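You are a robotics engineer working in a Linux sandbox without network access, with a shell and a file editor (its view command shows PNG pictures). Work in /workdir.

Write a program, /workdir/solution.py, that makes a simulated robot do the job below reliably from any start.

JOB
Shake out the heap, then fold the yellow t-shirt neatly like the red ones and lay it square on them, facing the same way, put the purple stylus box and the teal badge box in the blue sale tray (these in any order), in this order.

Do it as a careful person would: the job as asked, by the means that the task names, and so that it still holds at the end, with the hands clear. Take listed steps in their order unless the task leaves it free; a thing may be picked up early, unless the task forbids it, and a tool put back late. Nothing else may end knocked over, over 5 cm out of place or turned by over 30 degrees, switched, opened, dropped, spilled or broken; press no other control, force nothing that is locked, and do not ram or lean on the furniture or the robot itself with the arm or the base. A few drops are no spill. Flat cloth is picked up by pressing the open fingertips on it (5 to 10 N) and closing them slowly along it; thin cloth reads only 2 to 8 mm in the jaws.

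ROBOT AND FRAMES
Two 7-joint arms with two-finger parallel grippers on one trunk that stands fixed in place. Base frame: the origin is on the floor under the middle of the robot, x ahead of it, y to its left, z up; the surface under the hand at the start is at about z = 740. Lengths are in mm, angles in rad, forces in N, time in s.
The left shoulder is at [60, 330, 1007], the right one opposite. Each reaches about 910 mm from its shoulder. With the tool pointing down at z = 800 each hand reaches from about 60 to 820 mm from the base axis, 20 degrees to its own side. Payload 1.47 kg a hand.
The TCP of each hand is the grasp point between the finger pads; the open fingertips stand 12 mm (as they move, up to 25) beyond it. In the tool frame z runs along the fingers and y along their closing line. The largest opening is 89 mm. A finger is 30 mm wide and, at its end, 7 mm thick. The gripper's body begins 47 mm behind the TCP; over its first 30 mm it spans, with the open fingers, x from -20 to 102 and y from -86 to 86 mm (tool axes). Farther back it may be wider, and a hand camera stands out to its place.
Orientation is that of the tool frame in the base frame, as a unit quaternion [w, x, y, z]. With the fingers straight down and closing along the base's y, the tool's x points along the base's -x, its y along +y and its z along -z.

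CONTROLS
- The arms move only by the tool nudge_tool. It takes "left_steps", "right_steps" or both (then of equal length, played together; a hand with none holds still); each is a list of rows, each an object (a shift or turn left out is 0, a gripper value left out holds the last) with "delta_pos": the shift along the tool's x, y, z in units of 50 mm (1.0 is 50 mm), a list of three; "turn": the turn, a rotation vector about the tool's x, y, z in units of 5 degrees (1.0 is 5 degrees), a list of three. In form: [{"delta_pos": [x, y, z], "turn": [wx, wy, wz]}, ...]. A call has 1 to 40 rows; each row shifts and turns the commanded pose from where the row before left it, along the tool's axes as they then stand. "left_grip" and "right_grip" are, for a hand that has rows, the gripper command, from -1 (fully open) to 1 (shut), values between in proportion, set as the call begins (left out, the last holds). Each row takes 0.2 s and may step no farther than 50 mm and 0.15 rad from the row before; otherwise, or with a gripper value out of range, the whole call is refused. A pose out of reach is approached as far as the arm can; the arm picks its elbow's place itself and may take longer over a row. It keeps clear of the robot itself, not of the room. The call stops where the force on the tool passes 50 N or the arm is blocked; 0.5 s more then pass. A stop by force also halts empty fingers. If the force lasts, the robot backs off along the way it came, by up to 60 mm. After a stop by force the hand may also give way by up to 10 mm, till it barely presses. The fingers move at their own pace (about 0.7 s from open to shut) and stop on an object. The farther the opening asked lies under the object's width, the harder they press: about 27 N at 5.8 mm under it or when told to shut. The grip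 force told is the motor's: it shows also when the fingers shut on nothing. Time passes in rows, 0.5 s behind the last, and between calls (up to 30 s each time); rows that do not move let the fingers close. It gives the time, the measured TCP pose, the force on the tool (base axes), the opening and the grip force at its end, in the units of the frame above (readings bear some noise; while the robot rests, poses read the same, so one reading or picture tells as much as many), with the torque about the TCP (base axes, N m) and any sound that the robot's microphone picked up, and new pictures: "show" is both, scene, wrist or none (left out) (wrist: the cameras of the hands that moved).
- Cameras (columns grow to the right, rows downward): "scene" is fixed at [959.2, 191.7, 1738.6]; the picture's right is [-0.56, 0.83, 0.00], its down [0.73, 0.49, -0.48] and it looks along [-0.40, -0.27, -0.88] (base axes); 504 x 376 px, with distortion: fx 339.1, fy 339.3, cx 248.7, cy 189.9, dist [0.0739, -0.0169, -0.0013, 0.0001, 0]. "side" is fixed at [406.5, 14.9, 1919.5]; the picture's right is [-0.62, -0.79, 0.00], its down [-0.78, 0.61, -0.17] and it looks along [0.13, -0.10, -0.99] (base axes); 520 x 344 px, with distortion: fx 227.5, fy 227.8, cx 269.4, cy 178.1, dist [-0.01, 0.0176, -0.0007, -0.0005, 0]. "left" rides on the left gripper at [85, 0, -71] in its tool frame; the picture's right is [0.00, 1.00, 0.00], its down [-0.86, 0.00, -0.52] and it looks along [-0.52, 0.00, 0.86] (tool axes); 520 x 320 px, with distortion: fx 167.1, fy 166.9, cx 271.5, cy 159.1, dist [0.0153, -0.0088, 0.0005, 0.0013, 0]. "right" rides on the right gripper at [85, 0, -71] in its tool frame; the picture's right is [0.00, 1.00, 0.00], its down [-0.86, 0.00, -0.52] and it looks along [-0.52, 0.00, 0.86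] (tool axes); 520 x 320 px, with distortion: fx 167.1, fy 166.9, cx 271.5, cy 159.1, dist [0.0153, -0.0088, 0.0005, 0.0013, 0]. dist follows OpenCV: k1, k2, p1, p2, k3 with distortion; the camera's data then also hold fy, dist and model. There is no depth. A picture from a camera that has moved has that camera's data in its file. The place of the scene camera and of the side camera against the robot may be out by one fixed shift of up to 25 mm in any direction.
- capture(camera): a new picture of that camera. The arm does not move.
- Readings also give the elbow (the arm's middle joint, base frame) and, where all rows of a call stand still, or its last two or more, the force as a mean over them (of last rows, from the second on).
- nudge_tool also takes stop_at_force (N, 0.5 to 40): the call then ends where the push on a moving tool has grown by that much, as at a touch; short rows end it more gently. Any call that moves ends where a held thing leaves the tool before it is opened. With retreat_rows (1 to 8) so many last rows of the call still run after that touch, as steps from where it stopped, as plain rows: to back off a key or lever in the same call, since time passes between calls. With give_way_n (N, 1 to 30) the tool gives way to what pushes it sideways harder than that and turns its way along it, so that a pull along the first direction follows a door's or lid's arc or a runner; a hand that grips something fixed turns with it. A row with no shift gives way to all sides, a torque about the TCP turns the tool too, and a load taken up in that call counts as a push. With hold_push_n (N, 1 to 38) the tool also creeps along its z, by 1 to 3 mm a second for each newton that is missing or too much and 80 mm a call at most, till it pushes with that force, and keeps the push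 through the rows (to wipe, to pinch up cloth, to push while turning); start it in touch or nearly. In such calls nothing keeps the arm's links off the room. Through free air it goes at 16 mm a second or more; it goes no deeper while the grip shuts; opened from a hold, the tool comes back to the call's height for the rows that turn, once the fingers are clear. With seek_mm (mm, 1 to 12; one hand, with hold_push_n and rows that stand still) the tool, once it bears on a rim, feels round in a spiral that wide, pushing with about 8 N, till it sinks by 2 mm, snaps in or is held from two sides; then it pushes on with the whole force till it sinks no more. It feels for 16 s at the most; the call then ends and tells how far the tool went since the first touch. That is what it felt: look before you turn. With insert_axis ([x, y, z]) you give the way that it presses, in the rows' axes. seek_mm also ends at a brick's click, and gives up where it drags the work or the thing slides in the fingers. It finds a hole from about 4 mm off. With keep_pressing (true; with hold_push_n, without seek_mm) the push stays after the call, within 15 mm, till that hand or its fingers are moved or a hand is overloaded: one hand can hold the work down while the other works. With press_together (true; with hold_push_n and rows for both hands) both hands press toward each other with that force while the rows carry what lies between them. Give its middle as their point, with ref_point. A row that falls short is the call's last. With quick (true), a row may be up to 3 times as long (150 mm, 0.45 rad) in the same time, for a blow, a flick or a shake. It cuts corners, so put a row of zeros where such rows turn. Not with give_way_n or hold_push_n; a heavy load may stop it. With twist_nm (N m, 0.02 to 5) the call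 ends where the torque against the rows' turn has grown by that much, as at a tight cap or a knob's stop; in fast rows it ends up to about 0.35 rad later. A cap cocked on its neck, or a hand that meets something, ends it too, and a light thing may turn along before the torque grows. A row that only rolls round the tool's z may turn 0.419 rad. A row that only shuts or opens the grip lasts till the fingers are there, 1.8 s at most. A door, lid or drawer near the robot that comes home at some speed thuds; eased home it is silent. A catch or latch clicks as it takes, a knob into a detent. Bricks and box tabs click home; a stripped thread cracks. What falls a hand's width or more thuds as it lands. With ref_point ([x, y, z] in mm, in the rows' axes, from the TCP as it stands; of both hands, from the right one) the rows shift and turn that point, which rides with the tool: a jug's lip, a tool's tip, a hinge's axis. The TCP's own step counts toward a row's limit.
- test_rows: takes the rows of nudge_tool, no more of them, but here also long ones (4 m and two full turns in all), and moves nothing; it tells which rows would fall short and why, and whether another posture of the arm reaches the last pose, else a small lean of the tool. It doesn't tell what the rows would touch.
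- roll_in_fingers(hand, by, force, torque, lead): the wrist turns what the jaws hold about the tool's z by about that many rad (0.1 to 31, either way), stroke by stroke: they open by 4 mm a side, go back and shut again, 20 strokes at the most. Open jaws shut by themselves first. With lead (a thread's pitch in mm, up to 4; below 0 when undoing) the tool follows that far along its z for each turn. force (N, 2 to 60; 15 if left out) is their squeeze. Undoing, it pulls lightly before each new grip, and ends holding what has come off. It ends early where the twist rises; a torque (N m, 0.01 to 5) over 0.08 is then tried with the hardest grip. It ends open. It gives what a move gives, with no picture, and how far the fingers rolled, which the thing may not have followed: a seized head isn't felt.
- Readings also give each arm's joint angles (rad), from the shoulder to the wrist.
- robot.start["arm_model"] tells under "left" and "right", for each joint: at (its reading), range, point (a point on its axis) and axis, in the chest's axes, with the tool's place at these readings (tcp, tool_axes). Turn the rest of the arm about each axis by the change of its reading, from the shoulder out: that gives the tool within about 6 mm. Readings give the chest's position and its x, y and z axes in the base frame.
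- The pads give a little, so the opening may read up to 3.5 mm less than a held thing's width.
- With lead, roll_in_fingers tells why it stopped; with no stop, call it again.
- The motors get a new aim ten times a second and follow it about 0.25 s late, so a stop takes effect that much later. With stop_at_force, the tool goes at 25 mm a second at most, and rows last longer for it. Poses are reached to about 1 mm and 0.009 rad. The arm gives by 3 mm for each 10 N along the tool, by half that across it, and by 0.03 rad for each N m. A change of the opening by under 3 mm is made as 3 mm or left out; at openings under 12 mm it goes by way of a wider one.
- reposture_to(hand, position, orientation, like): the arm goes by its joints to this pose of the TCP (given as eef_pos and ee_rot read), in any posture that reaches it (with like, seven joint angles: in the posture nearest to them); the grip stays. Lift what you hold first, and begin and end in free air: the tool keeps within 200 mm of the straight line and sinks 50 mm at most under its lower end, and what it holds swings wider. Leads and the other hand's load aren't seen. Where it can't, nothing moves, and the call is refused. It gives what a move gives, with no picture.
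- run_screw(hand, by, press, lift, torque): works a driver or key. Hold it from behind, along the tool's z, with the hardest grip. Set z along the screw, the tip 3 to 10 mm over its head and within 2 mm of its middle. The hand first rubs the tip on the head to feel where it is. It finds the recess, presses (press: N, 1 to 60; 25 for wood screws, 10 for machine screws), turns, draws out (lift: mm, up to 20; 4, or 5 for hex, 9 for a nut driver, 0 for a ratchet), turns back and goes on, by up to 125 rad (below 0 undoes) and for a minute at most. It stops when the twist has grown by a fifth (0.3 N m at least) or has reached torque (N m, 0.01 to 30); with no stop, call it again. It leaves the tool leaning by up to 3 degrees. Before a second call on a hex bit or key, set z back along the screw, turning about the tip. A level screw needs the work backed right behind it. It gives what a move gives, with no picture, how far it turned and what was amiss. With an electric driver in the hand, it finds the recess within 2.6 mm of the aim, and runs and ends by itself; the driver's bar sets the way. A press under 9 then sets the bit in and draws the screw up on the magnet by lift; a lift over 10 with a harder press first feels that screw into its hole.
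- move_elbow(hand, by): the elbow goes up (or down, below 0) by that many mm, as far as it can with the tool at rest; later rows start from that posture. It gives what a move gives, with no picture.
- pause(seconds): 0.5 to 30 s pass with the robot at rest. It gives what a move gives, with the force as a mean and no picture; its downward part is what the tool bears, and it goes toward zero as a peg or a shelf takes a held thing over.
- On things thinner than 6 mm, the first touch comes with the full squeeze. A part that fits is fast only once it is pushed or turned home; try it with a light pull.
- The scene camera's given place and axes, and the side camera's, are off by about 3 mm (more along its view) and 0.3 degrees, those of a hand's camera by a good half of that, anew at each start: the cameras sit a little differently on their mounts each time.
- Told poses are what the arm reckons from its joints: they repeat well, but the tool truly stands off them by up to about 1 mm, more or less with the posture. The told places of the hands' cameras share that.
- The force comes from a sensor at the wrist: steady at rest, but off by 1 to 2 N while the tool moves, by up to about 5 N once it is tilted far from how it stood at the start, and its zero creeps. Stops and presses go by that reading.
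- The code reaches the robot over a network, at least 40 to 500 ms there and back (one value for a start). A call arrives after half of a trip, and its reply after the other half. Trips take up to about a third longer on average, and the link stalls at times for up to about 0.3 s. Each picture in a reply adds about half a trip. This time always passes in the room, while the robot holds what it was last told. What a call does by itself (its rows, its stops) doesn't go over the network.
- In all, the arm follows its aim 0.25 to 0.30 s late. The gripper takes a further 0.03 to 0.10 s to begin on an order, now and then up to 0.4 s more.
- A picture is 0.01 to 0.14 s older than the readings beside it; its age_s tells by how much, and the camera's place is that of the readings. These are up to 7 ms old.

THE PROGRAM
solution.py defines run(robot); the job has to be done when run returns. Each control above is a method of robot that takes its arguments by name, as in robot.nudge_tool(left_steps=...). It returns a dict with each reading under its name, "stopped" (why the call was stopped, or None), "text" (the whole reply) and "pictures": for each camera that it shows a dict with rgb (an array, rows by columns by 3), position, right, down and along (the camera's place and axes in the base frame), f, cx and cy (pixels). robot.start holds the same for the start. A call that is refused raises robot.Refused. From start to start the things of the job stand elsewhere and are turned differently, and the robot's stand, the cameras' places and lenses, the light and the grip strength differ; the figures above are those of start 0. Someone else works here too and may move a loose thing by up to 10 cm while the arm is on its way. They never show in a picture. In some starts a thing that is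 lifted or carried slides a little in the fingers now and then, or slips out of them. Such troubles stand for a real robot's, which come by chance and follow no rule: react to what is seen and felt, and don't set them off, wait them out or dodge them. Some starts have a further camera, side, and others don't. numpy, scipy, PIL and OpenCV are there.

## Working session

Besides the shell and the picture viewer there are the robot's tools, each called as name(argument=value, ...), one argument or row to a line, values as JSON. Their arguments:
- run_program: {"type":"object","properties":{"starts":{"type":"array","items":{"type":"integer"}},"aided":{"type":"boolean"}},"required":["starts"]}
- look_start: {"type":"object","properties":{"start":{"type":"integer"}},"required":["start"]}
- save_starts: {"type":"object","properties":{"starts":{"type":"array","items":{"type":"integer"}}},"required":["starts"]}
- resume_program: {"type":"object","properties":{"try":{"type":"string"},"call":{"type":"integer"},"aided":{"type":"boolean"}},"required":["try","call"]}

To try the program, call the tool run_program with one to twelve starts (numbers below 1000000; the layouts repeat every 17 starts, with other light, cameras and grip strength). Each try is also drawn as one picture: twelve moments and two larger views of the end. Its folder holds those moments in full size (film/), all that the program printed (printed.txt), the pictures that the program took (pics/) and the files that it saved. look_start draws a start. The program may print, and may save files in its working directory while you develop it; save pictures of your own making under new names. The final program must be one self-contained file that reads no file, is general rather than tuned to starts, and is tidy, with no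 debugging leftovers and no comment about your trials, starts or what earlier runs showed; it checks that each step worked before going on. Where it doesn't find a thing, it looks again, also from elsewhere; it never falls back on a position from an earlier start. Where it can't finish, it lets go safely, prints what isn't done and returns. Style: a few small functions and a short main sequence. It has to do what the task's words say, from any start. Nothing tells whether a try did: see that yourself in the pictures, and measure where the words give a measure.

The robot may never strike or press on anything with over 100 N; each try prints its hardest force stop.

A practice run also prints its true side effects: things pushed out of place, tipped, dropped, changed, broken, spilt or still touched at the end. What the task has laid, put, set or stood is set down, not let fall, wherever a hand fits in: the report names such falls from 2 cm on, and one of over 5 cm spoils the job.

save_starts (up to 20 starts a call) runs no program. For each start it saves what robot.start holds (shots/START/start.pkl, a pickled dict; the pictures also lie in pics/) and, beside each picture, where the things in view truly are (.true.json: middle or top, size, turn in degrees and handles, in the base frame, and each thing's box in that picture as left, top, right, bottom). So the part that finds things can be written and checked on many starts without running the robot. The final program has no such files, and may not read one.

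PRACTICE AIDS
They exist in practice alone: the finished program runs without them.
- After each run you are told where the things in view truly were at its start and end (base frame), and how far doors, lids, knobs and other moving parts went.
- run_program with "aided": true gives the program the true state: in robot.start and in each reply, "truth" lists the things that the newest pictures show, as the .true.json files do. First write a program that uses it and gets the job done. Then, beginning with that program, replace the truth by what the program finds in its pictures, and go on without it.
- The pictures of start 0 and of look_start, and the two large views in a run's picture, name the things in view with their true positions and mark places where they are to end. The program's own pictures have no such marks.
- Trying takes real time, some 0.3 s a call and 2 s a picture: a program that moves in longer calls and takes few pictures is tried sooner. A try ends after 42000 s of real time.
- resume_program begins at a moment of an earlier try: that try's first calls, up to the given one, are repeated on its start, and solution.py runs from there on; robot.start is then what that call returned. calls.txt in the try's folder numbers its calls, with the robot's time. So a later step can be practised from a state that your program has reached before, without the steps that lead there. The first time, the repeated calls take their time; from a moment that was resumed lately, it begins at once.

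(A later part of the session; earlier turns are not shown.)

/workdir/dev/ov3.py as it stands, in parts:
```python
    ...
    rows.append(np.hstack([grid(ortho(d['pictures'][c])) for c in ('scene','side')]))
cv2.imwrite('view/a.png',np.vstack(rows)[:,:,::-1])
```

```bash
cd /workdir && python3 - <<'E'
import cv2,numpy as np
ims=[]
for s in (37,38,41,43,46,47,48,49,50):
    im=cv2.imread(f'runs/017_start{s}/film.png'); h,w=im.shape[:2]; c=im[600:,640:]; c=cv2.resize(c,(512,320)); cv2.putText(c,str(s),(5,20),0,0.7,(255,255,255),2); ims.append(c)
cv2.imwrite('view/a.png',np.vstack([np.hstack(ims[i:i+3]) for i in (0,3,6)]))
E
for s in 34 37 38 41 43 46 47 48 49 50; do echo -n "$s "; grep -B12 'squared laying' runs/017_start$s/log.txt | grep '^      {' | tail -1 | cut -c7-200; done
```

```text
34 {'centre': [404,-534,794],'corners': [[307,-422,804],[292,-629,806],[505,-644,783],[519,-435,800]],'top_z': 814,'own_corners': [[525,-481,792],[511,-600,785],[419,-602,791],[436,-503,791]],'lies
37 {'centre': [346,-543,795],'corners': [[255,-430,793],[242,-634,813],[450,-659,775],[470,-445,793]],'top_z': 824,'own_corners': [[470,-445,793],[435,-584,790],[367,-590,803],[371,-551,787]],'lies
38 {'centre': [338,-511,795],'corners': [[447,-412,796],[235,-405,798],[240,-613,807],[464,-591,782]],'top_z': 819,'own_corners': [[450,-447,784],[436,-576,786],[372,-556,800],[378,-490,787]],'lies
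41 {'centre': [457,-399,794],'corners': [[555,-276,782],[351,-295,795],[362,-509,800],[566,-506,796]],'top_z': 818,'own_corners': [[562,-306,785],[573,-493,774],[464,-447,791],[508,-380,802]],'lies
43 {'centre': [392,-391,794],'corners': [[500,-285,786],[283,-299,801],[291,-500,799],[506,-492,794]],'top_z': 815,'own_corners': [[505,-294,787],[509,-446,788],[390,-420,794],[421,-330,786]],'lies
46 {'centre': [407,-410,795],'corners': [[494,-288,786],[296,-315,802],[312,-520,791],[534,-501,799]],'top_z': 815,'own_corners': [[493,-305,783],[516,-468,785],[435,-467,799],[437,-339,791]],'lies
47 {'centre': [454,-326,795],'corners': [[557,-211,807],[340,-225,794],[348,-438,799],[564,-450,784]],'top_z': 820,'own_corners': [[552,-229,790],[563,-389,787],[471,-365,789],[470,-295,801]],'lies
48 {'centre': [433,-327,795],'corners': [[540,-217,786],[337,-223,800],[337,-434,812],[553,-427,781]],'top_z': 823,'own_corners': [[547,-235,786],[557,-398,786],[420,-363,796],[456,-324,786]],'lies
49 {'centre': [412,-334,795],'corners': [[317,-220,797],[302,-424,803],[543,-410,791],[519,-231,788]],'top_z': 820,'own_corners': [[516,-285,791],[507,-415,786],[422,-301,786],[468,-310,798]],'lies
50 {'centre': [378,-340,794],'corners': [[480,-220,787],[264,-254,804],[291,-455,798],[508,-426,804]],'top_z': 821,'own_corners': [[494,-238,802],[497,-367,788],[416,-381,795],[408,-337,787]],'lies
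```

View /workdir/view/a.png

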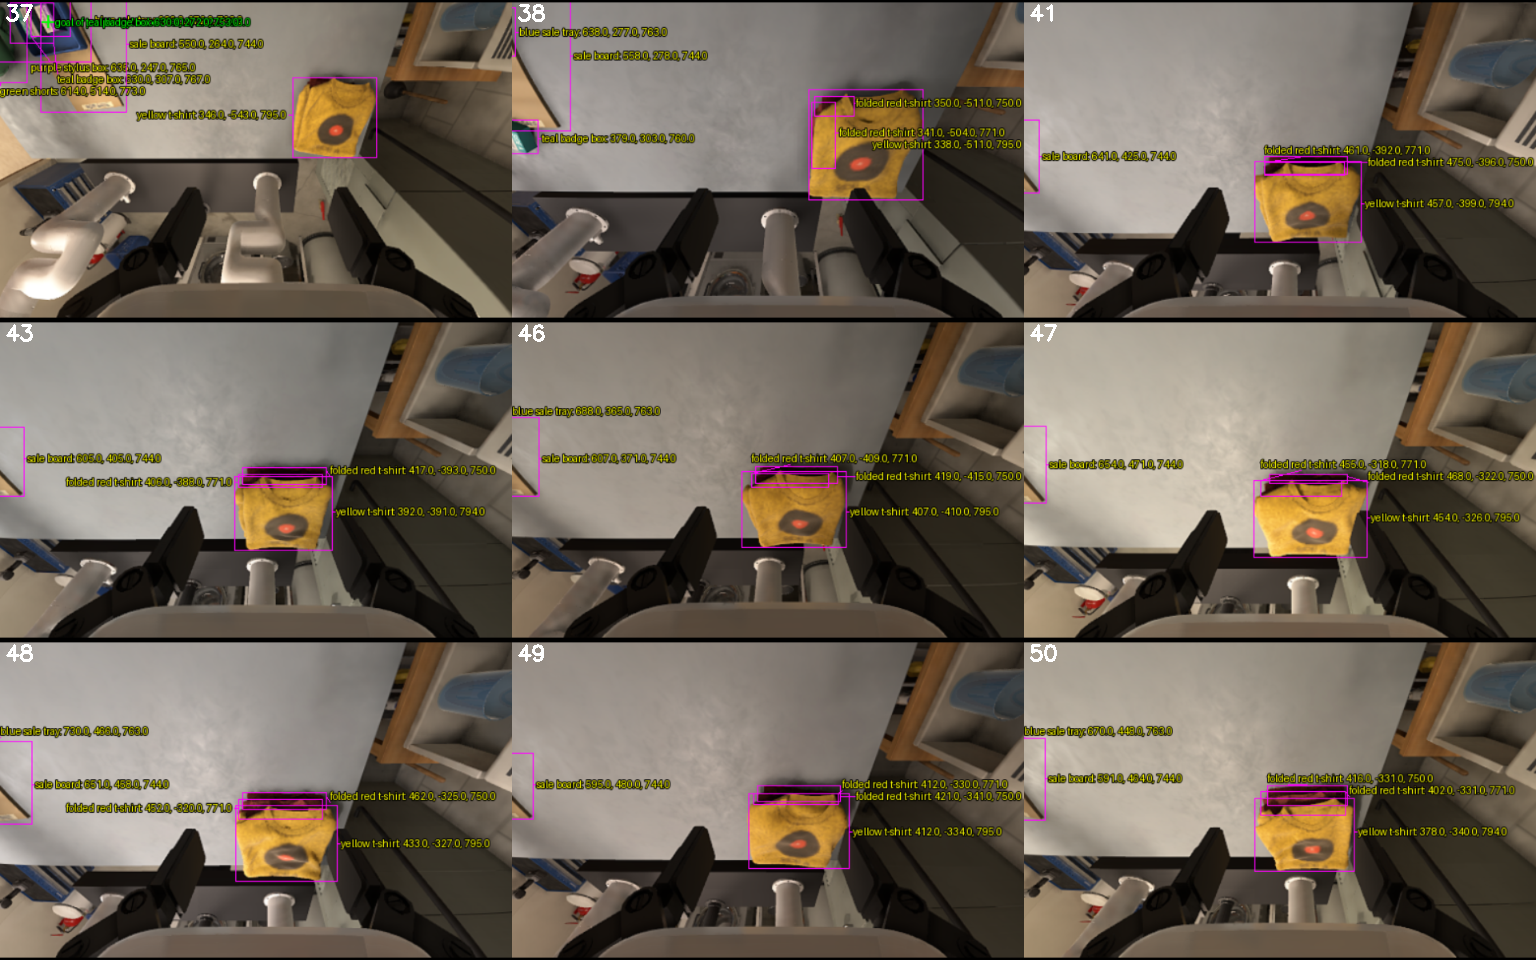

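```bash
cd /workdir && for d in 007_start1 009_start1 010_start10 011_start10 012_start19 013_start19; do echo "== $d"; sed -n '/^def fold_side/,/^def fold_in/p' runs/$d/solution.py | grep -vE '^\s*$|"""|^def' | cut -c1-190 | head -12; grep -E 'squared|fit_shirt' runs/$d/log.txt | tail -5 | cut -c1-140; grep '^      {' runs/$d/log.txt | tail -1 | cut -c7-230; done
```

```text
== 007_start1
{'centre': [395,-365,803],'corners': [[534,-299,765],[303,-279,794],[293,-446,796],[505,-430,809]],'top_z': 838,'own_corners': [[408,-409,783],[379,-331,783],[540,-312,756],[455,-393,782]],'lies_open': 0.25,'neck': [475,-315
== 009_start1
    near, side, ahead = HANDS[far == "left"], side_of(far), wrap(shirt.angle - 180)
    corner = shirt.extreme([side, -1], HEM * side, 45) * [side, 1] + [-6, 22]
    u, v = cuff(shirt, side) * [side, 1]
    sleeve = np.array([min(u - 16, 222), np.clip(v, 330, 362)])
    slant = ahead + 45 * SIDE[far]
    grips = {far: pinch_pose(far, shirt.at(corner * [side, 1]), ahead), near: tilted(shirt.at(sleeve * [side, 1]), 0.5, slant, 20)}
    inward = -side * shirt.axes[0]
    fold_over(arms, grips, {far: (2 * (corner[0] - crease) - 17) * inward, near: (2 * (sleeve[0] - crease) - 20) * inward}, 9)
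{'centre': [382,-361,797],'corners': [[494,-258,783],[275,-274,807],[287,-460,796],[500,-455,802]],'top_z': 825,'own_corners': [[441,-278,789],[475,-435,796],[442,-402,792],[424,-299,809]],'lies_open': 0.26,'neck': [503,-368
== 010_start10
    near, side, ahead = HANDS[far == "left"], side_of(far), wrap(shirt.angle - 180)
    level = shirt.extreme([side, -2], HEM * side, 45)[1]
    corner = np.array([shirt.flank(side, level + 25, level + 70) - 6, level + 22])
    u, v = cuff(shirt, side)
    sleeve = np.array([min(u - 16, 222), np.clip(v, 330, 362)])
    grips = {far: pinch_pose(far, shirt.at(corner * [side, 1]), ahead), near: tilted(shirt.at(sleeve * [side, 1]), 0.5, ahead + 45 * SIDE[far], 20)}
    inward = -side * shirt.axes[0]
    fold_over(arms, grips, {far: np.r_[(2 * (corner[0] - crease) - 10) * inward, 9], near: np.r_[(2 * (sleeve[0] - crease) - 68) * inward, 14]})
<< fit_shirt shirt [739.  11.] 181.6 score 0.61 flat False print False cuffs [269. 347.] [231. 351.]
<< fit_shirt shirt [740.  -8.] 180.3 score 0.50 flat False print False cuffs [270. 358.] [ 91. 278.]
squared folding its sides block [515.  11.] -1.0 459x201 out 12
squared folding it in half block [409.  19.] 2.2 232x204 out 12
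squared laying it on the pile block [ 398. -377.] -1.5 239x206 out 13
{'centre': [394,-374,796],'corners': [[299,-265,797],[283,-469,813],[531,-472,763],[541,-301,778]],'top_z': 823,'own_corners': [[474,-328,785],[441,-414,783],[440,-406,805],[471,-302,792]],'lies_open': 0.29,'neck': [530,-400
== 011_start10
    near, side, ahead = HANDS[far == "left"], side_of(far), wrap(shirt.angle - 180)
    level = shirt.extreme([side, -2], HEM * side, 45)[1]
    corner = np.array([shirt.flank(side, level + 25, level + 70) - 6, level + 22])
    u, v = shirt.cuff(side)
    sleeve = np.array([min(u - 16, 222), np.clip(v, 330, 362)])
    grips = {far: pinch_pose(far, shirt.at(corner * [side, 1]), ahead), near: tilted(shirt.at(sleeve * [side, 1]), 0.5, ahead + 45 * SIDE[far], 20)}
    inward = -side * shirt.axes[0]
    fold_over(arms, grips, {far: np.r_[(2 * (corner[0] - crease) - 26) * inward, 9], near: np.r_[(2 * (sleeve[0] - crease) - 68) * inward, 14]})
<< fit_shirt shirt [738.  23.] 180.9 score 0.66 flat True print False cuffs [267. 359.] [217. 349.]
<< fit_shirt shirt [739.   6.] 178.2 score 0.41 flat False print False cuffs [264. 352.] [104. 297.]
squared folding its sides block [514.  26.] -1.3 467x208 out 10
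squared folding it in half block [374.  35.] 1.5 235x211 out 11
squared laying it on the pile block [ 387. -370.] 0.0 234x217 out 8
{'centre': [380,-368,796],'corners': [[284,-263,797],[274,-468,804],[493,-475,795],[496,-269,798]],'top_z': 821,'own_corners': [[495,-317,787],[484,-437,787],[398,-416,810],[429,-304,800]],'lies_open': 0.29,'neck': [504,-382
== 012_start19
    near, side, ahead = HANDS[far == "left"], side_of(far), wrap(shirt.angle - 180)
    level = shirt.extreme([side, -2], HEM * side, 45)[1]
    corner = np.array([shirt.flank(side, level + 25, level + 70) - 6, level + 22])
    u, v = shirt.cuff(side)
    sleeve = np.array([min(u - 16, 222), np.clip(v, 330, 362)])
    grips = {far: pinch_pose(far, shirt.at(corner * [side, 1]), ahead), near: tilted(shirt.at(sleeve * [side, 1]), 0.5, ahead + 45 * SIDE[far], 20)}
    inward = -side * shirt.axes[0]
    fold_over(arms, grips, {far: np.r_[(2 * (corner[0] - crease) - 26) * inward, 9], near: np.r_[(2 * (sleeve[0] - crease) - 68) * inward, 14]})
<< fit_shirt shirt [800.  19.] 179.9 score 0.64 flat True print False cuffs [217. 312.] [215. 341.]
<< fit_shirt shirt [803.   6.] 179.3 score 0.41 flat False print False cuffs [221. 307.] [ 97. 309.]
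squared folding its sides block [574.  25.] 0.4 462x211 out 10
squared folding it in half block [410.  14.] -4.8 207x207 out 48
squared laying it on the pile block [ 436. -366.] 4.8 229x217 out 6
{'centre': [424,-369,794],'corners': [[545,-250,793],[321,-275,796],[337,-480,796],[533,-457,793]],'top_z': 827,'own_corners': [[551,-281,789],[538,-416,784],[433,-402,795],[428,-340,786]],'lies_open': 0.28,'neck': [537,-366
== 013_start19
    near, side, ahead = HANDS[far == "left"], side_of(far), wrap(shirt.angle - 180)
    level = shirt.extreme([side, -2], HEM * side, 45)[1]
    corner = np.array([shirt.flank(side, level + 25, level + 70) - 6, level + 22])
    u, v = shirt.cuff(side)
    sleeve = np.array([min(u - 16, 222), np.clip(v, 330, 362)])
    grips = {far: pinch_pose(far, shirt.at(corner * [side, 1]), ahead), near: tilted(shirt.at(sleeve * [side, 1]), 0.5, ahead + 45 * SIDE[far], 20)}
    fold_over(arms, grips, -side * shirt.axes[0], {far: (2 * (corner[0] - crease) - 26, 9, 36), near: (2 * (sleeve[0] - crease) - 68, 13, 72)})
<< fit_shirt shirt [799.  18.] 179.7 score 0.64 flat True print False cuffs [216. 314.] [216. 344.]
<< fit_shirt shirt [799.  18.] 179.7 score 0.64 flat True print False cuffs [216. 314.] [216. 344.]
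<< fit_shirt shirt [804.  -3.] 177.8 score 0.39 flat False print False cuffs [219. 313.] [100. 284.]
squared folding its sides block [575.  23.] -0.4 460x205 out 10
{'centre': [437,19,752],'corners': [[294,104,747],[285,-73,744],[536,-91,746],[543,120,757]],'top_z': 776,'own_corners': [[291,73,742],[284,-20,741],[435,0,762],[442,62,760]],'lies_open': 0.31,'neck': [337,19,742]}
```

```bash
cd /workdir && python3 - <<'E'
import cv2,numpy as np
im=cv2.imread('runs/017_start42/film.png')[:,:,::-1].astype(float)
for n,(x,y) in dict(table=(680,760),table2=(940,680),table3=(900,620),y1=(760,630),y2=(790,650),y3=(800,760),y4=(880,750),y5=(745,750),y6=(820,620),red=(1050,760)).items(): print(n,im[y-3:y+4,x-3:x+4].mean((0,1)).round())
E
cat sim/cloth.py | head -120; sed -n 1,200p sim/world.py
```

```text
table [229. 216. 203.]
table2 [196. 181. 169.]
table3 [195. 181. 169.]
y1 [255. 226. 124.]
y2 [156. 146.  64.]
y3 [255. 231. 132.]
y4 [252. 196.  83.]
y5 [242. 170.  55.]
y6 [218. 153.  50.]
red [164.  77.  63.]
import numpy as np, cv2
from jit import Jit
# pattern: u across, v from the hem up
PAT=dict(hem=176,pit=(173,287),cuff0=(226,264),cuff1=(272,362),sh=(137,428),neck=(52,467),back=453,front=415,disc=317)
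def mesh(P=PAT):
    NI,NJ,NA,NS=16,13,6,5; ids={}; uv=[]; side=[]; tri=[]
    us=np.r_[np.linspace(-1,-P['neck'][0]/P['sh'][0],6)[:-1],np.linspace(-1,1,7)*P['neck'][0]/P['sh'][0],np.linspace(P['neck'][0]/P['sh'][0],1,6)[1:]]
    def top(i,f):
        u=us[i]*P['sh'][0]; a=abs(u); n=P['neck']
        if a>=n[0]-1e-6: return np.array([u,np.interp(a,[n[0],P['sh'][0]],[n[1],P['sh'][1]])])
        return np.array([u,n[1]-(n[1]-P['front' if f>0 else 'back'])*(1-(a/n[0])**2)**0.75])
    def vid(i,j,f):
        if 0<=i<=NI:
            seam=(i in(0,NI) and j<=NJ) or (j==NJ+NA and (i<=5 or i>=NI-5))
            u=(2*i/NI-1); b=np.array([u*P['pit'][0],P['pit'][1]])
            p=np.array([u*np.interp(j,[0,NJ],[P['hem'],P['pit'][0]]),b[1]*j/NJ]) if j<=NJ else b+(top(i,f)-b)*(j-NJ)/NA
        else:
            seam=j in(NJ,NJ+NA); s=-1 if i<0 else 1; k=(-i if i<0 else i-NI)/NS; t=(j-NJ)/NA
            a=np.array(P['pit'])*(1-t)+np.array(P['sh'])*t; c=np.array(P['cuff0'])*(1-t)+np.array(P['cuff1'])*t; p=(a+(c-a)*k)*[s,1]
        key=(i,j,0 if seam else f)
        if key not in ids: ids[key]=len(uv); uv.append(p); side.append(key[2])
        return ids[key]
    face=[]
    for f in(1,-1):
        for i in range(-NS,NI+NS):
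            for j in range(0 if 0<=i<NI else NJ,NJ+NA):
                a,b,c,d=vid(i,j,f),vid(i+1,j,f),vid(i+1,j+1,f),vid(i,j+1,f)
                T=[(a,b,c),(a,c,d)] if (i+j)%2 else [(a,b,d),(b,c,d)]
                if any(all(side[k]==0 for k in t) for t in T) or (side[T[0][0]]==0 and 0): T=[(a,b,d),(b,c,d)] if (i+j)%2 else [(a,b,c),(a,c,d)]
                for t in T: tri.append(t if f>0 else t[::-1]); face.append(f)
    key=dict(H0=ids[0,0,0],H1=ids[NI,0,0],S0=ids[-NS,NJ+NA,0],S1=ids[NI+NS,NJ+NA,0],N=ids[NI//2,NJ+NA,-1])
    return np.array(uv),np.array(side),np.array(tri),np.array(face),key
SRC='''
def broad():
    for t in range(NT):
        a=T[3*t]; b=T[3*t+1]; c=T[3*t+2]
        m=(X[a]+X[b]+X[c])*0.33333; TC[t]=m; TV[t]=(V[a]+V[b]+V[c])*0.33333
        p=X[a]-m; q=X[b]-m; r=X[c]-m
        TR[t]=sqrt(max(dot(p,p),max(dot(q,q),dot(r,r))))+h+3.0
    nvt=0
    for i in range(NV):
        x=X[i]
        for t in range(NT):
            d=x-TC[t]; dd=dot(d,d)
            if dd<3600.0:
                u=V[i]-TV[t]; r=TR[t]+sqrt(dot(u,u))*tb
                if dd<r*r and VTOK[i*NT+t]>0:
                    VT[2*nvt]=i; VT[2*nvt+1]=t; nvt+=1
    for e in range(NE):
        a=E[2*e]; b=E[2*e+1]; EC[e]=(X[a]+X[b])*0.5; EV[e]=(V[a]+V[b])*0.5
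    nee=0
    for e in range(NE):
        x=EC[e]
        for g in range(e+1,NE):
            d=x-EC[g]; dd=dot(d,d)
            if dd<3000.0:
                u=EV[e]-EV[g]; r=(L[e]+L[g])*0.42+h+2.0+sqrt(dot(u,u))*tb
                if dd<r*r and EEOK[e*NE+g]>0:
                    EE[2*nee]=e; EE[2*nee+1]=g; nee+=1
def keep(a,b,c,d,w:float,n:float,dist:float):
    u=V[a]*w.x+V[b]*w.y+V[c]*w.z+V[d]*w.w
    if dist<h+0.7+max(-dot(u,n),0.0)*tn*1.5+sqrt(dot(u,u))*tn*0.3:
        s=W[a]*w.x*w.x+W[b]*w.y*w.y+W[c]*w.z*w.z+W[d]*w.w*w.w
        if s>0.05 and nc<190000:
            k=4*nc; CI[k]=a; CI[k+1]=b; CI[k+2]=c; CI[k+3]=d; CW[nc]=w; CN[nc]=n; CS[nc]=1.0/s; nc+=1
def narrow():
    nc=0
    for t in range(NT):
        x=X[T[3*t]]; p=X[T[3*t+1]]-x; q=X[T[3*t+2]]-x; n=cross(p,q); nn=dot(n,n)+0.001
        TN[t]=n/sqrt(nn); TA[t]=cross(q,n)/nn; TB[t]=cross(n,p)/nn
    for k in range(nvt):
        i=VT[2*k]; t=VT[2*k+1]; d=X[i]-X[T[3*t]]
        b1=dot(d,TA[t])
        if b1<-0.08: continue
        b2=dot(d,TB[t])
        if b2<-0.08 or b1+b2>1.08: continue
        n=TN[t]; z=dot(d,n)
        if z<0.0:
            z=-z; n=-n
        if z<14.0: keep(i,T[3*t],T[3*t+1],T[3*t+2],(1.,-1.,0.)+b1*(0.,1.,-1.)+b2*((0.,1.,0.)-w4),n,z)
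    for k in range(nee):
        e=2*EE[2*k]; g=2*EE[2*k+1]; a=E[e]; b=E[e+1]; c=E[g]; f=E[g+1]
        p=X[b]-X[a]; q=X[f]-X[c]; d=X[a]-X[c]
        pp=dot(p,p); qq=dot(q,q); pq=dot(p,q); pd=dot(p,d); qd=dot(q,d)
        s=(pq*qd-pd*qq)/(pp*qq-pq*pq+1.0)
        if s<-0.15 or s>1.15: continue
        s=min(max(s,0.0),1.0); r=(pq*s+qd)/qq
        if r<-0.15 or r>1.15: continue
        r=min(max(r,0.0),1.0); n=d+p*s-q*r; z=sqrt(dot(n,n))+0.00001
        if z<14.0: keep(a,b,c,f,(1.,0.,-1.)+s*(-1.,1.,0.)+r*((0.,0.,1.)-w4),n/z,z)
def edges():
    for e in range(NE):
        a=E[2*e]; b=E[2*e+1]; d=X[b]-X[a]; l=sqrt(dot(d,d))+0.00001; c=l-L[e]
        if c<0.0: c=c*soft
        d=d*(c/(l*(W[a]+W[b]+0.02)))
        X[a]+=d*W[a]; X[b]-=d*W[b]
def sub():
    for i in range(NV):
        XP[i]=X[i]
        if W[i]>0.0:
            v=V[i]; n=VN[i]; z=dot(v,n)
            v=v-(v*damp+n*z*(abs(z)*drag+ndamp)+(0.,0.,9810.))*dt
            X[i]+=v*dt
        else: X[i]+=KV[i]*dt
    for k in range(NB):
        j=4*k; a=BI[j]; b=BI[j+1]; c=BI[j+2]; e=BI[j+3]; w=BW[k]
        d=X[a]*w.x+X[b]*w.y+X[c]*w.z+X[e]*w.w
        u=V[a]*w.x+V[b]*w.y+V[c]*w.z+V[e]*w.w
        d=(d+u*bdamp)*kb
        X[a]-=d*w.x*W[a]; X[b]-=d*w.y*W[b]; X[c]-=d*w.z*W[c]; X[e]-=d*w.w*W[e]
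    for k in range(8): edges()
    for k in range(nh):
        e=HE[k]; a=E[2*e]; b=E[2*e+1]; d=X[b]-X[a]; l=sqrt(dot(d,d))+0.00001
        d=d*(max(l-L[e],0.0)/l); F[a]+=d; F[b]-=d
    for k in range(nc):
        j=4*k; a=CI[j]; b=CI[j+1]; c=CI[j+2]; e=CI[j+3]; w=CW[k]; n=CN[k]
        d=X[a]*w.x+X[b]*w.y+X[c]*w.z+X[e]*w.w
        z=h-dot(d,n)
        if z>0.0:
            u=d-(XP[a]*w.x+XP[b]*w.y+XP[c]*w.z+XP[e]*w.w); r=dot(u,n)
"""The robot's API on my own cloth model (idealised pinch, no rigid things but pile, board and tray as obstacles)."""
import sys, json, pickle, numpy as np, cv2
sys.path[:0]=['/workdir/dev','/workdir/sim']; import kin, geo
from cloth import Cloth
from scipy.spatial.transform import Rotation as Rot
H=('left','right')
def truth(start):
    d=pickle.load(open(f'/workdir/shots/{start%17}/start.pkl','rb')); T={}
    for c in d['pictures']:
        for t in json.load(open(f'/workdir/shots/{start%17}/pics/000_{c}.true.json'))['things']:
            if 'red' in t['name'] and t['centre'][2]<760 and t['name'] in T: continue
            T[t['name']]=t
    return d,T
def tip(w): return 25-13*(w/89)**2.6
def seg(a,b,c,d):
    t=np.linspace(0,1,9)[:,None]; return np.linalg.norm((a+t*(b-a))[:,None]-(c+t*(d-c)),axis=2).min()
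class World:
    class Refused(Exception): pass
    def __init__(s,start,cloth=None,verbose=True):
        d,s.T=truth(start); s.rng=np.random.RandomState(start); s.c=cloth or Cloth(); s.verbose=verbose; s.warn=[]; s.film=[]
        s.p={h:np.array(d[h+'_eef_pos']) for h in H}; s.R={h:Rot.from_quat(np.roll(d[h+'_ee_rot'],-1)) for h in H}; s.q={h:np.array(d[h+'_joint angles']) for h in H}
        s.w={h:89. for h in H}; s.wt=dict(s.w); s.held={h:None for h in H}; s.t=0; s.n=0; s.awake=0; s.calm=99; s.F={h:np.zeros(3) for h in H}; s.lat=s.rng.uniform(0.1,0.6)
        r=s.T['folded red t-shirt']['centre']; y=s.T['sale tray']['top']; s.pile=np.array(r[:2]); s.xe=y[0]-440; s.tray=y
        s.c.boxes([((r[0]-116,r[1]-102,700),(r[0]+116,r[1]+102,781),14,0.6),((y[0]-240,y[1]-85,700),(y[0]+80,y[1]+85,749),12,0.6),((y[0]-75,y[1]-80,700),(y[0]+75,y[1]+80,777),10,0.5)],s.xe)
        s.cam=d['pictures']['left']; s.start=dict(d); s.start['truth']=list(s.T.values()); s.onstep=None; s.rays=None
    def say(s,*a):
        s.warn.append(' '.join(map(str,a)))
        if s.verbose: print('!! call',s.n,*a)
    def heap(s,seed):
        c=s.c; g=np.random.RandomState(seed); at=np.array(s.T['yellow t-shirt']['centre'][:2]); c.boxes_keep=c.j.nbox[0]; c.j.nbox[0]=1
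        c.flat(at,g.uniform(0,360),g.choice([-1,1])); i=np.where(np.linalg.norm(c.uv-[g.uniform(-120,120),g.uniform(60,380)],axis=1)<20)[0]
        for to,T in(((0,0,520),1.6),((0,0,0),0.8),((0,0,-400),1.6)):
            x0=c.x[i]; n=int(T/c.DT)
            for k in range(1,n+1): c.step(i,x0+np.array(to)*(1-np.cos(np.pi*k/n))/2)
        for k in range(60): c.step()
        x=c.x; x[:,:2]+=at-x[:,:2].mean(0); c.set(x); c.j.nbox[0]=c.boxes_keep
    def grab(s,h):
        x=s.c.x; l=s.R[h].inv().apply(x-s.p[h]); w=s.w[h]; t=tip(w)
        d=np.hypot(np.maximum(abs(l[:,0])-15,0),np.maximum(abs(l[:,1])-w/2,0)); ok=(l[:,2]<t+14)&(l[:,2]>-35)
        o=s.held[H[1-H.index(h)]]
        if o is not None: ok[o['i']]=False
        i=np.where(ok&(d<5))[0]
        if len(i)<4: i=np.where(ok&(d<10))[0]
        if not len(i): s.w[h]=0.; return
        to=l[i].copy(); mid=np.clip(l[i,1].mean(),-w/2,w/2); half=np.abs(l[i,1]-mid).max()
        to[:,1]=(l[i,1]-mid)*0.45; to[:,2]-=0.85*(half-abs(l[i,1]-mid))+2
        from scipy.sparse.csgraph import connected_components
        k=connected_components(np.linalg.norm(s.c.uv[i][:,None]-s.c.uv[i],axis=2)<30)[0]
        s.held[h]=dict(i=i,a=l[i],b=to,t=s.t); s.w[h]=min(3.3+0.35*max(len(i)-6,0)+1.5*(k-1),14)
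    def tick(s):
        s.t+=0.02; I=[];X=[]
        for h in H:
            if s.wt[h]<1 and s.w[h]>14.5: s.grab(h)
            elif s.wt[h]>s.w[h]+3: s.held[h]=None; s.w[h]=s.wt[h]
            elif s.wt[h]>=1: s.w[h]=s.wt[h]
            g=s.held[h]
            if g:
                k=min((s.t-g['t'])/0.6,1); x=s.p[h]+s.R[h].apply(g['a']+(g['b']-g['a'])*k); x[:,2]=np.maximum(x[:,2],741.3); I.append(g['i']); X.append(x)
        if I: s.calm=0
        if s.calm<25:
            s.c.step(*((np.concatenate(I),np.vstack(X)) if I else ())); s.awake+=0.02
            s.calm=s.calm+1 if np.percentile(s.c.speed(),97)<12 else 0
            if s.onstep: s.onstep(s)
        for h in H: s.F[h]=0.7*s.F[h]+0.3*(s.c.j.F[s.held[h]['i'],:3].sum(0)/20*1.25 if s.held[h] else 0)
    def check(s,h,p,R):
        s.q[h],e=kin.ik(h,p,R.as_matrix(),s.q[h]*[1,1,.8,1,.9,1,1],25)
        if e>2:
            q=s.q[h]*[1,1,.3,1,.3,1,1]; q[3]=max(q[3],1.2); q,e2=kin.ik(h,p,R.as_matrix(),q,80)
            if e2<e: s.q[h],e=q,e2
        return e
    def clearance(s):
        C={}
        for h in H:
            x,R,P,A=kin.fk(h,s.q[h]); C[h]=[(P[0]-[0,0,267],P[0],65),(P[0],P[3],60),(P[3],P[4],55),(P[4],P[6],50),(P[6],x-70*R[:,2],42),(x-62*R[:,2]-65*R[:,1],x-62*R[:,2]+65*R[:,1],22),(x-62*R[:,2],x-62*R[:,2]+80*R[:,0],22)]
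        own=min(seg(*C[h][0][:2],*b[:2])-65-b[2] for h in H for b in C[h][3:])
        return min(own,min(seg(*a[:2],*b[:2])-a[2]-b[2] for a in C['left'] for b in C['right']))
    def nudge_tool(s,**k):
        s.n+=1; path={}; N=0; stopped=None
        for _ in range(int(s.lat/2/0.02)): s.tick()
        for h in H:
            rows=k.get(h+'_steps')
            if not rows: continue
            if len(rows)>40 or N not in(0,len(rows)): raise s.Refused('rows')
            N=len(rows); p,R=s.p[h],s.R[h]; P=[p]; Q=[R]
            for row in rows:
                d=50*np.array(row.get('delta_pos',[0,0,0.])); t=np.radians(5*np.array(row.get('turn',[0,0,0.]))); m=3 if k.get('quick') else 1
                if np.linalg.norm(d)>50*m+1e-6 or np.linalg.norm(t)>0.15*m+1e-6: raise s.Refused(f'row too long {d} {t}')
                p=p+R.apply(d); R=R*Rot.from_rotvec(t); P.append(p); Q.append(R)
            path[h]=(np.array(P),Rot.concatenate(Q))
        dur=np.full(N,0.2); step=np.max([np.linalg.norm(np.diff(P,axis=0),axis=1) for P,_ in path.values()],0)
        if k.get('stop_at_force'): dur=np.maximum(dur,step/25)
        if any(h+'_grip' in k for h in path) and step[0]<0.05 and any(abs(44.5*(1-k[h+'_grip'])-s.w[h])>8 for h in path if h+'_grip' in k): dur[0]=1.0
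        T=np.r_[0,np.cumsum(dur)]; a=b=0.; t=0; end=T[-1]; F0={h:s.F[h].copy() for h in H}; row=-1; worst={}; near=1e9; gripped=False
        from scipy.spatial.transform import Slerp
        sl={h:Slerp(T,Q) for h,(P,Q) in path.items()}; f={h:[P[0].copy(),P[0].copy()] for h,(P,Q) in path.items()}
        while t<end+0.5:
            t+=0.02; u=float(np.clip(t-0.11,0,end)); a+=(u-a)*0.22; b+=(a-b)*0.22
            if t>0.12 and not gripped:
                gripped=True
                for h in path:
                    if h+'_grip' in k: s.wt[h]=44.5*(1-k[h+'_grip'])
            for h,(P,Q) in path.items():
                aim=np.array([np.interp(u,T,P[:,i]) for i in range(3)]); f[h][0]+=(aim-f[h][0])*0.22; f[h][1]+=(f[h][0]-f[h][1])*0.22
                s.p[h]=f[h][1].copy(); s.R[h]=sl[h](min(b,T[-1]))
                if k.get('stop_at_force') and not stopped and np.linalg.norm(s.F[h]-F0[h])>k['stop_at_force']: stopped='the force on the tool changed by as much as was asked'; end=min(u,end)
            r=np.searchsorted(T,b)
            if r!=row or t>=end+0.5:
                row=r
                for h in path:
                    e=s.check(h,s.p[h],s.R[h])
                    if e>max(worst.get(h,(0,))[0],3): worst[h]=(round(e),s.p[h].round(),s.q[h].round(1))
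                near=min(near,s.clearance())
            s.tick()
        for h,(P,Q) in path.items(): s.p[h]=np.array([np.interp(end,T,P[:,i]) for i in range(3)]); s.R[h]=sl[h](end)
        for h,v in worst.items(): s.say(h,'short',*v)
        if near<5: s.say('arms close',round(near))
        for h in H:
            if np.linalg.norm(s.F[h])>12: s.say(h,'pulls',s.F[h].round())
        for _ in range(int(s.lat/2/0.02)): s.tick()
        return s.reply(stopped,list(path) if k.get('show') in('wrist','both') else [])
    def reposture_to(s,hand,position,orientation,like):
        s.n+=1; s.p[hand]=np.array(position,float); s.R[hand]=Rot.from_quat(np.roll(orientation,-1)); s.q[hand],e=kin.ik(hand,s.p[hand],s.R[hand].as_matrix(),like); s.t+=4; return s.reply()
    def pause(s,seconds):
        s.n+=1
        for _ in range(int(seconds/0.02)): s.tick()
        return s.reply()
    def capture(s,camera): s.n+=1; return s.reply(None,[camera])
    def reply(s,stopped=None,cams=()):
        r=dict(stopped=stopped,text='',time_s=round(s.t,1),pictures={c:s.picture(c) for c in cams if c in H}); x=s.c.x; K=s.c.key
        for h in H: r.update({h+'_eef_pos':s.p[h].round(1).tolist(),h+'_ee_rot':np.roll(s.R[h].as_quat(),1).tolist(),h+'_wrist_force':s.F[h].round(1).tolist(),h+'_width':round(s.w[h],1),h+'_joint angles':s.q[h].tolist()})
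        r['truth']=[dict(name='yellow t-shirt',own_corners=x[[K[k] for k in('H0','H1','S0','S1')]].round().tolist(),neck=x[K['N']].round().tolist(),lies_open=s.lies_open())]
        return r
    def lies_open(s):
        c=s.c; P=np.c_[(c.x[:,:2]-c.x[:,:2].min(0))/3,c.x[:,2]]; a=(c.raster(P[c.tri],300,300)[...,3]>=0).sum()*9
        e=c.uv[c.tri[c.face<0]]; p,q=e[:,1]-e[:,0],e[:,2]-e[:,0]; return round(a/np.abs(p[:,0]*q[:,1]-p[:,1]*q[:,0]).sum()*2,2)
    def picture(s,h):
        R=s.R[h]; p={k:s.cam[k] for k in('f','fy','cx','cy','dist')}
        p.update(position=s.p[h]+R.apply([85,0,-71]),right=R.apply([0,1,0]),down=R.apply([-0.856,0,-0.517]),along=R.apply([-0.517,0,0.856]))
        if s.rays is None:
            u,v=np.meshgrid(np.arange(520.),np.arange(320.)); s.rays=cv2.undistortPoints(np.stack([u,v],-1).reshape(-1,1,2),np.array([[p['f'],0,p['cx']],[0,p['fy'],p['cy']],[0,0,1]]),np.array(p['dist'])).reshape(320,520,2)
        D=p['along']+s.rays[...,:1]*p['right']+s.rays[...,1:]*p['down']; o=p['position']; hit=lambda z:(o+D*((z-o[2])/np.minimum(D[...,2:],-1e-3)))
        P=hit(740); depth=(740-o[2])/np.minimum(D[...,2],-1e-3); im=np.empty((320,520,3)); im[:]=(165,152,142); im*=(1+0.08*np.sin(P[...,:1]/90+P[...,1:2]/140)); im[P[...,0]<s.xe]=(45,42,40)
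        im[(abs(P[...,0]-s.tray[0]+80)<160)&(abs(P[...,1]-s.tray[1])<85)]=(205,155,95); Q=hit(770); im[(abs(Q[...,0]-s.tray[0])<75)&(abs(Q[...,1]-s.tray[1])<80)]=(55,78,135)
        for z in(745,760,781): Q=hit(z); m=(abs(Q[...,0]-s.pile[0])<116)&(abs(Q[...,1]-s.pile[1])<102); im[m]=(190,72,55); depth[m]=((z-o[2])/np.minimum(D[...,2],-1e-3))[m]
        x=s.c.x; uv=geo.proj(p,x); z=(x-o)@p['along']; bad=(uv[:,0]==-99)[s.c.tri].any(1); tri=np.c_[uv,z][s.c.tri]; tri[bad]=0
        buf=s.c.raster(tri,520,320); buf[buf[...,2]>depth+3]=(0,0,1e9,-1); m,col=s.c.colour(buf); im[m]=col
        zz=np.where(m,o[2]+D[...,2]*buf[...,2],740).astype(np.float32); im*=(1-np.clip((cv2.GaussianBlur(zz,(0,0),2)-zz)*0.1,0,0.45))[...,None]
        for g in(-1,1):
            w=s.w[h]/2; t=tip(s.w[h]); F=np.array([[a,g*b,c] for a in(-15,15) for b,c in((w,t),(w+7,t),(w,-20),(w+22,-20),(w+25,-45),(30,-47))])
            cv2.fillConvexPoly(im,cv2.convexHull(geo.proj(p,s.p[h]+R.apply(F)).astype(np.int32)),(35,32,30))
        im[290:]=(190,180,170); im=cv2.GaussianBlur(im,(0,0),0.9)+s.rng.normal(0,2.5,im.shape)
        p['rgb']=np.clip(im,0,255).astype(np.uint8); return p
```

```bash
cd /workdir; ls; wc -l src/*; ls runs | tail -30; nproc
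```

```text
dev
pics
runs
shots
sim
solution.py
src
src_v1
src_v2
src_v3
src_v4
src_v5
start0
view
   57 src/a_head.py
  135 src/b_arms.py
  148 src/c_see.py
  111 src/c_shape.py
  107 src/c_things.py
   88 src/d_grip.py
  196 src/d_open.py
   96 src/e_fold.py
   84 src/f_boxes.py
   21 src/g_main.py
 1043 total
012_start19
013_start19
014_start10
014_start11
014_start13
014_start2
015_start0
015_start10
015_start11
015_start13
015_start16
015_start6
016_start17
016_start22
016_start23
016_start28
016_start30
016_start33
017_start34
017_start35
017_start37
017_start38
017_start41
017_start42
017_start43
017_start46
017_start47
017_start48
017_start49
017_start50
2
```

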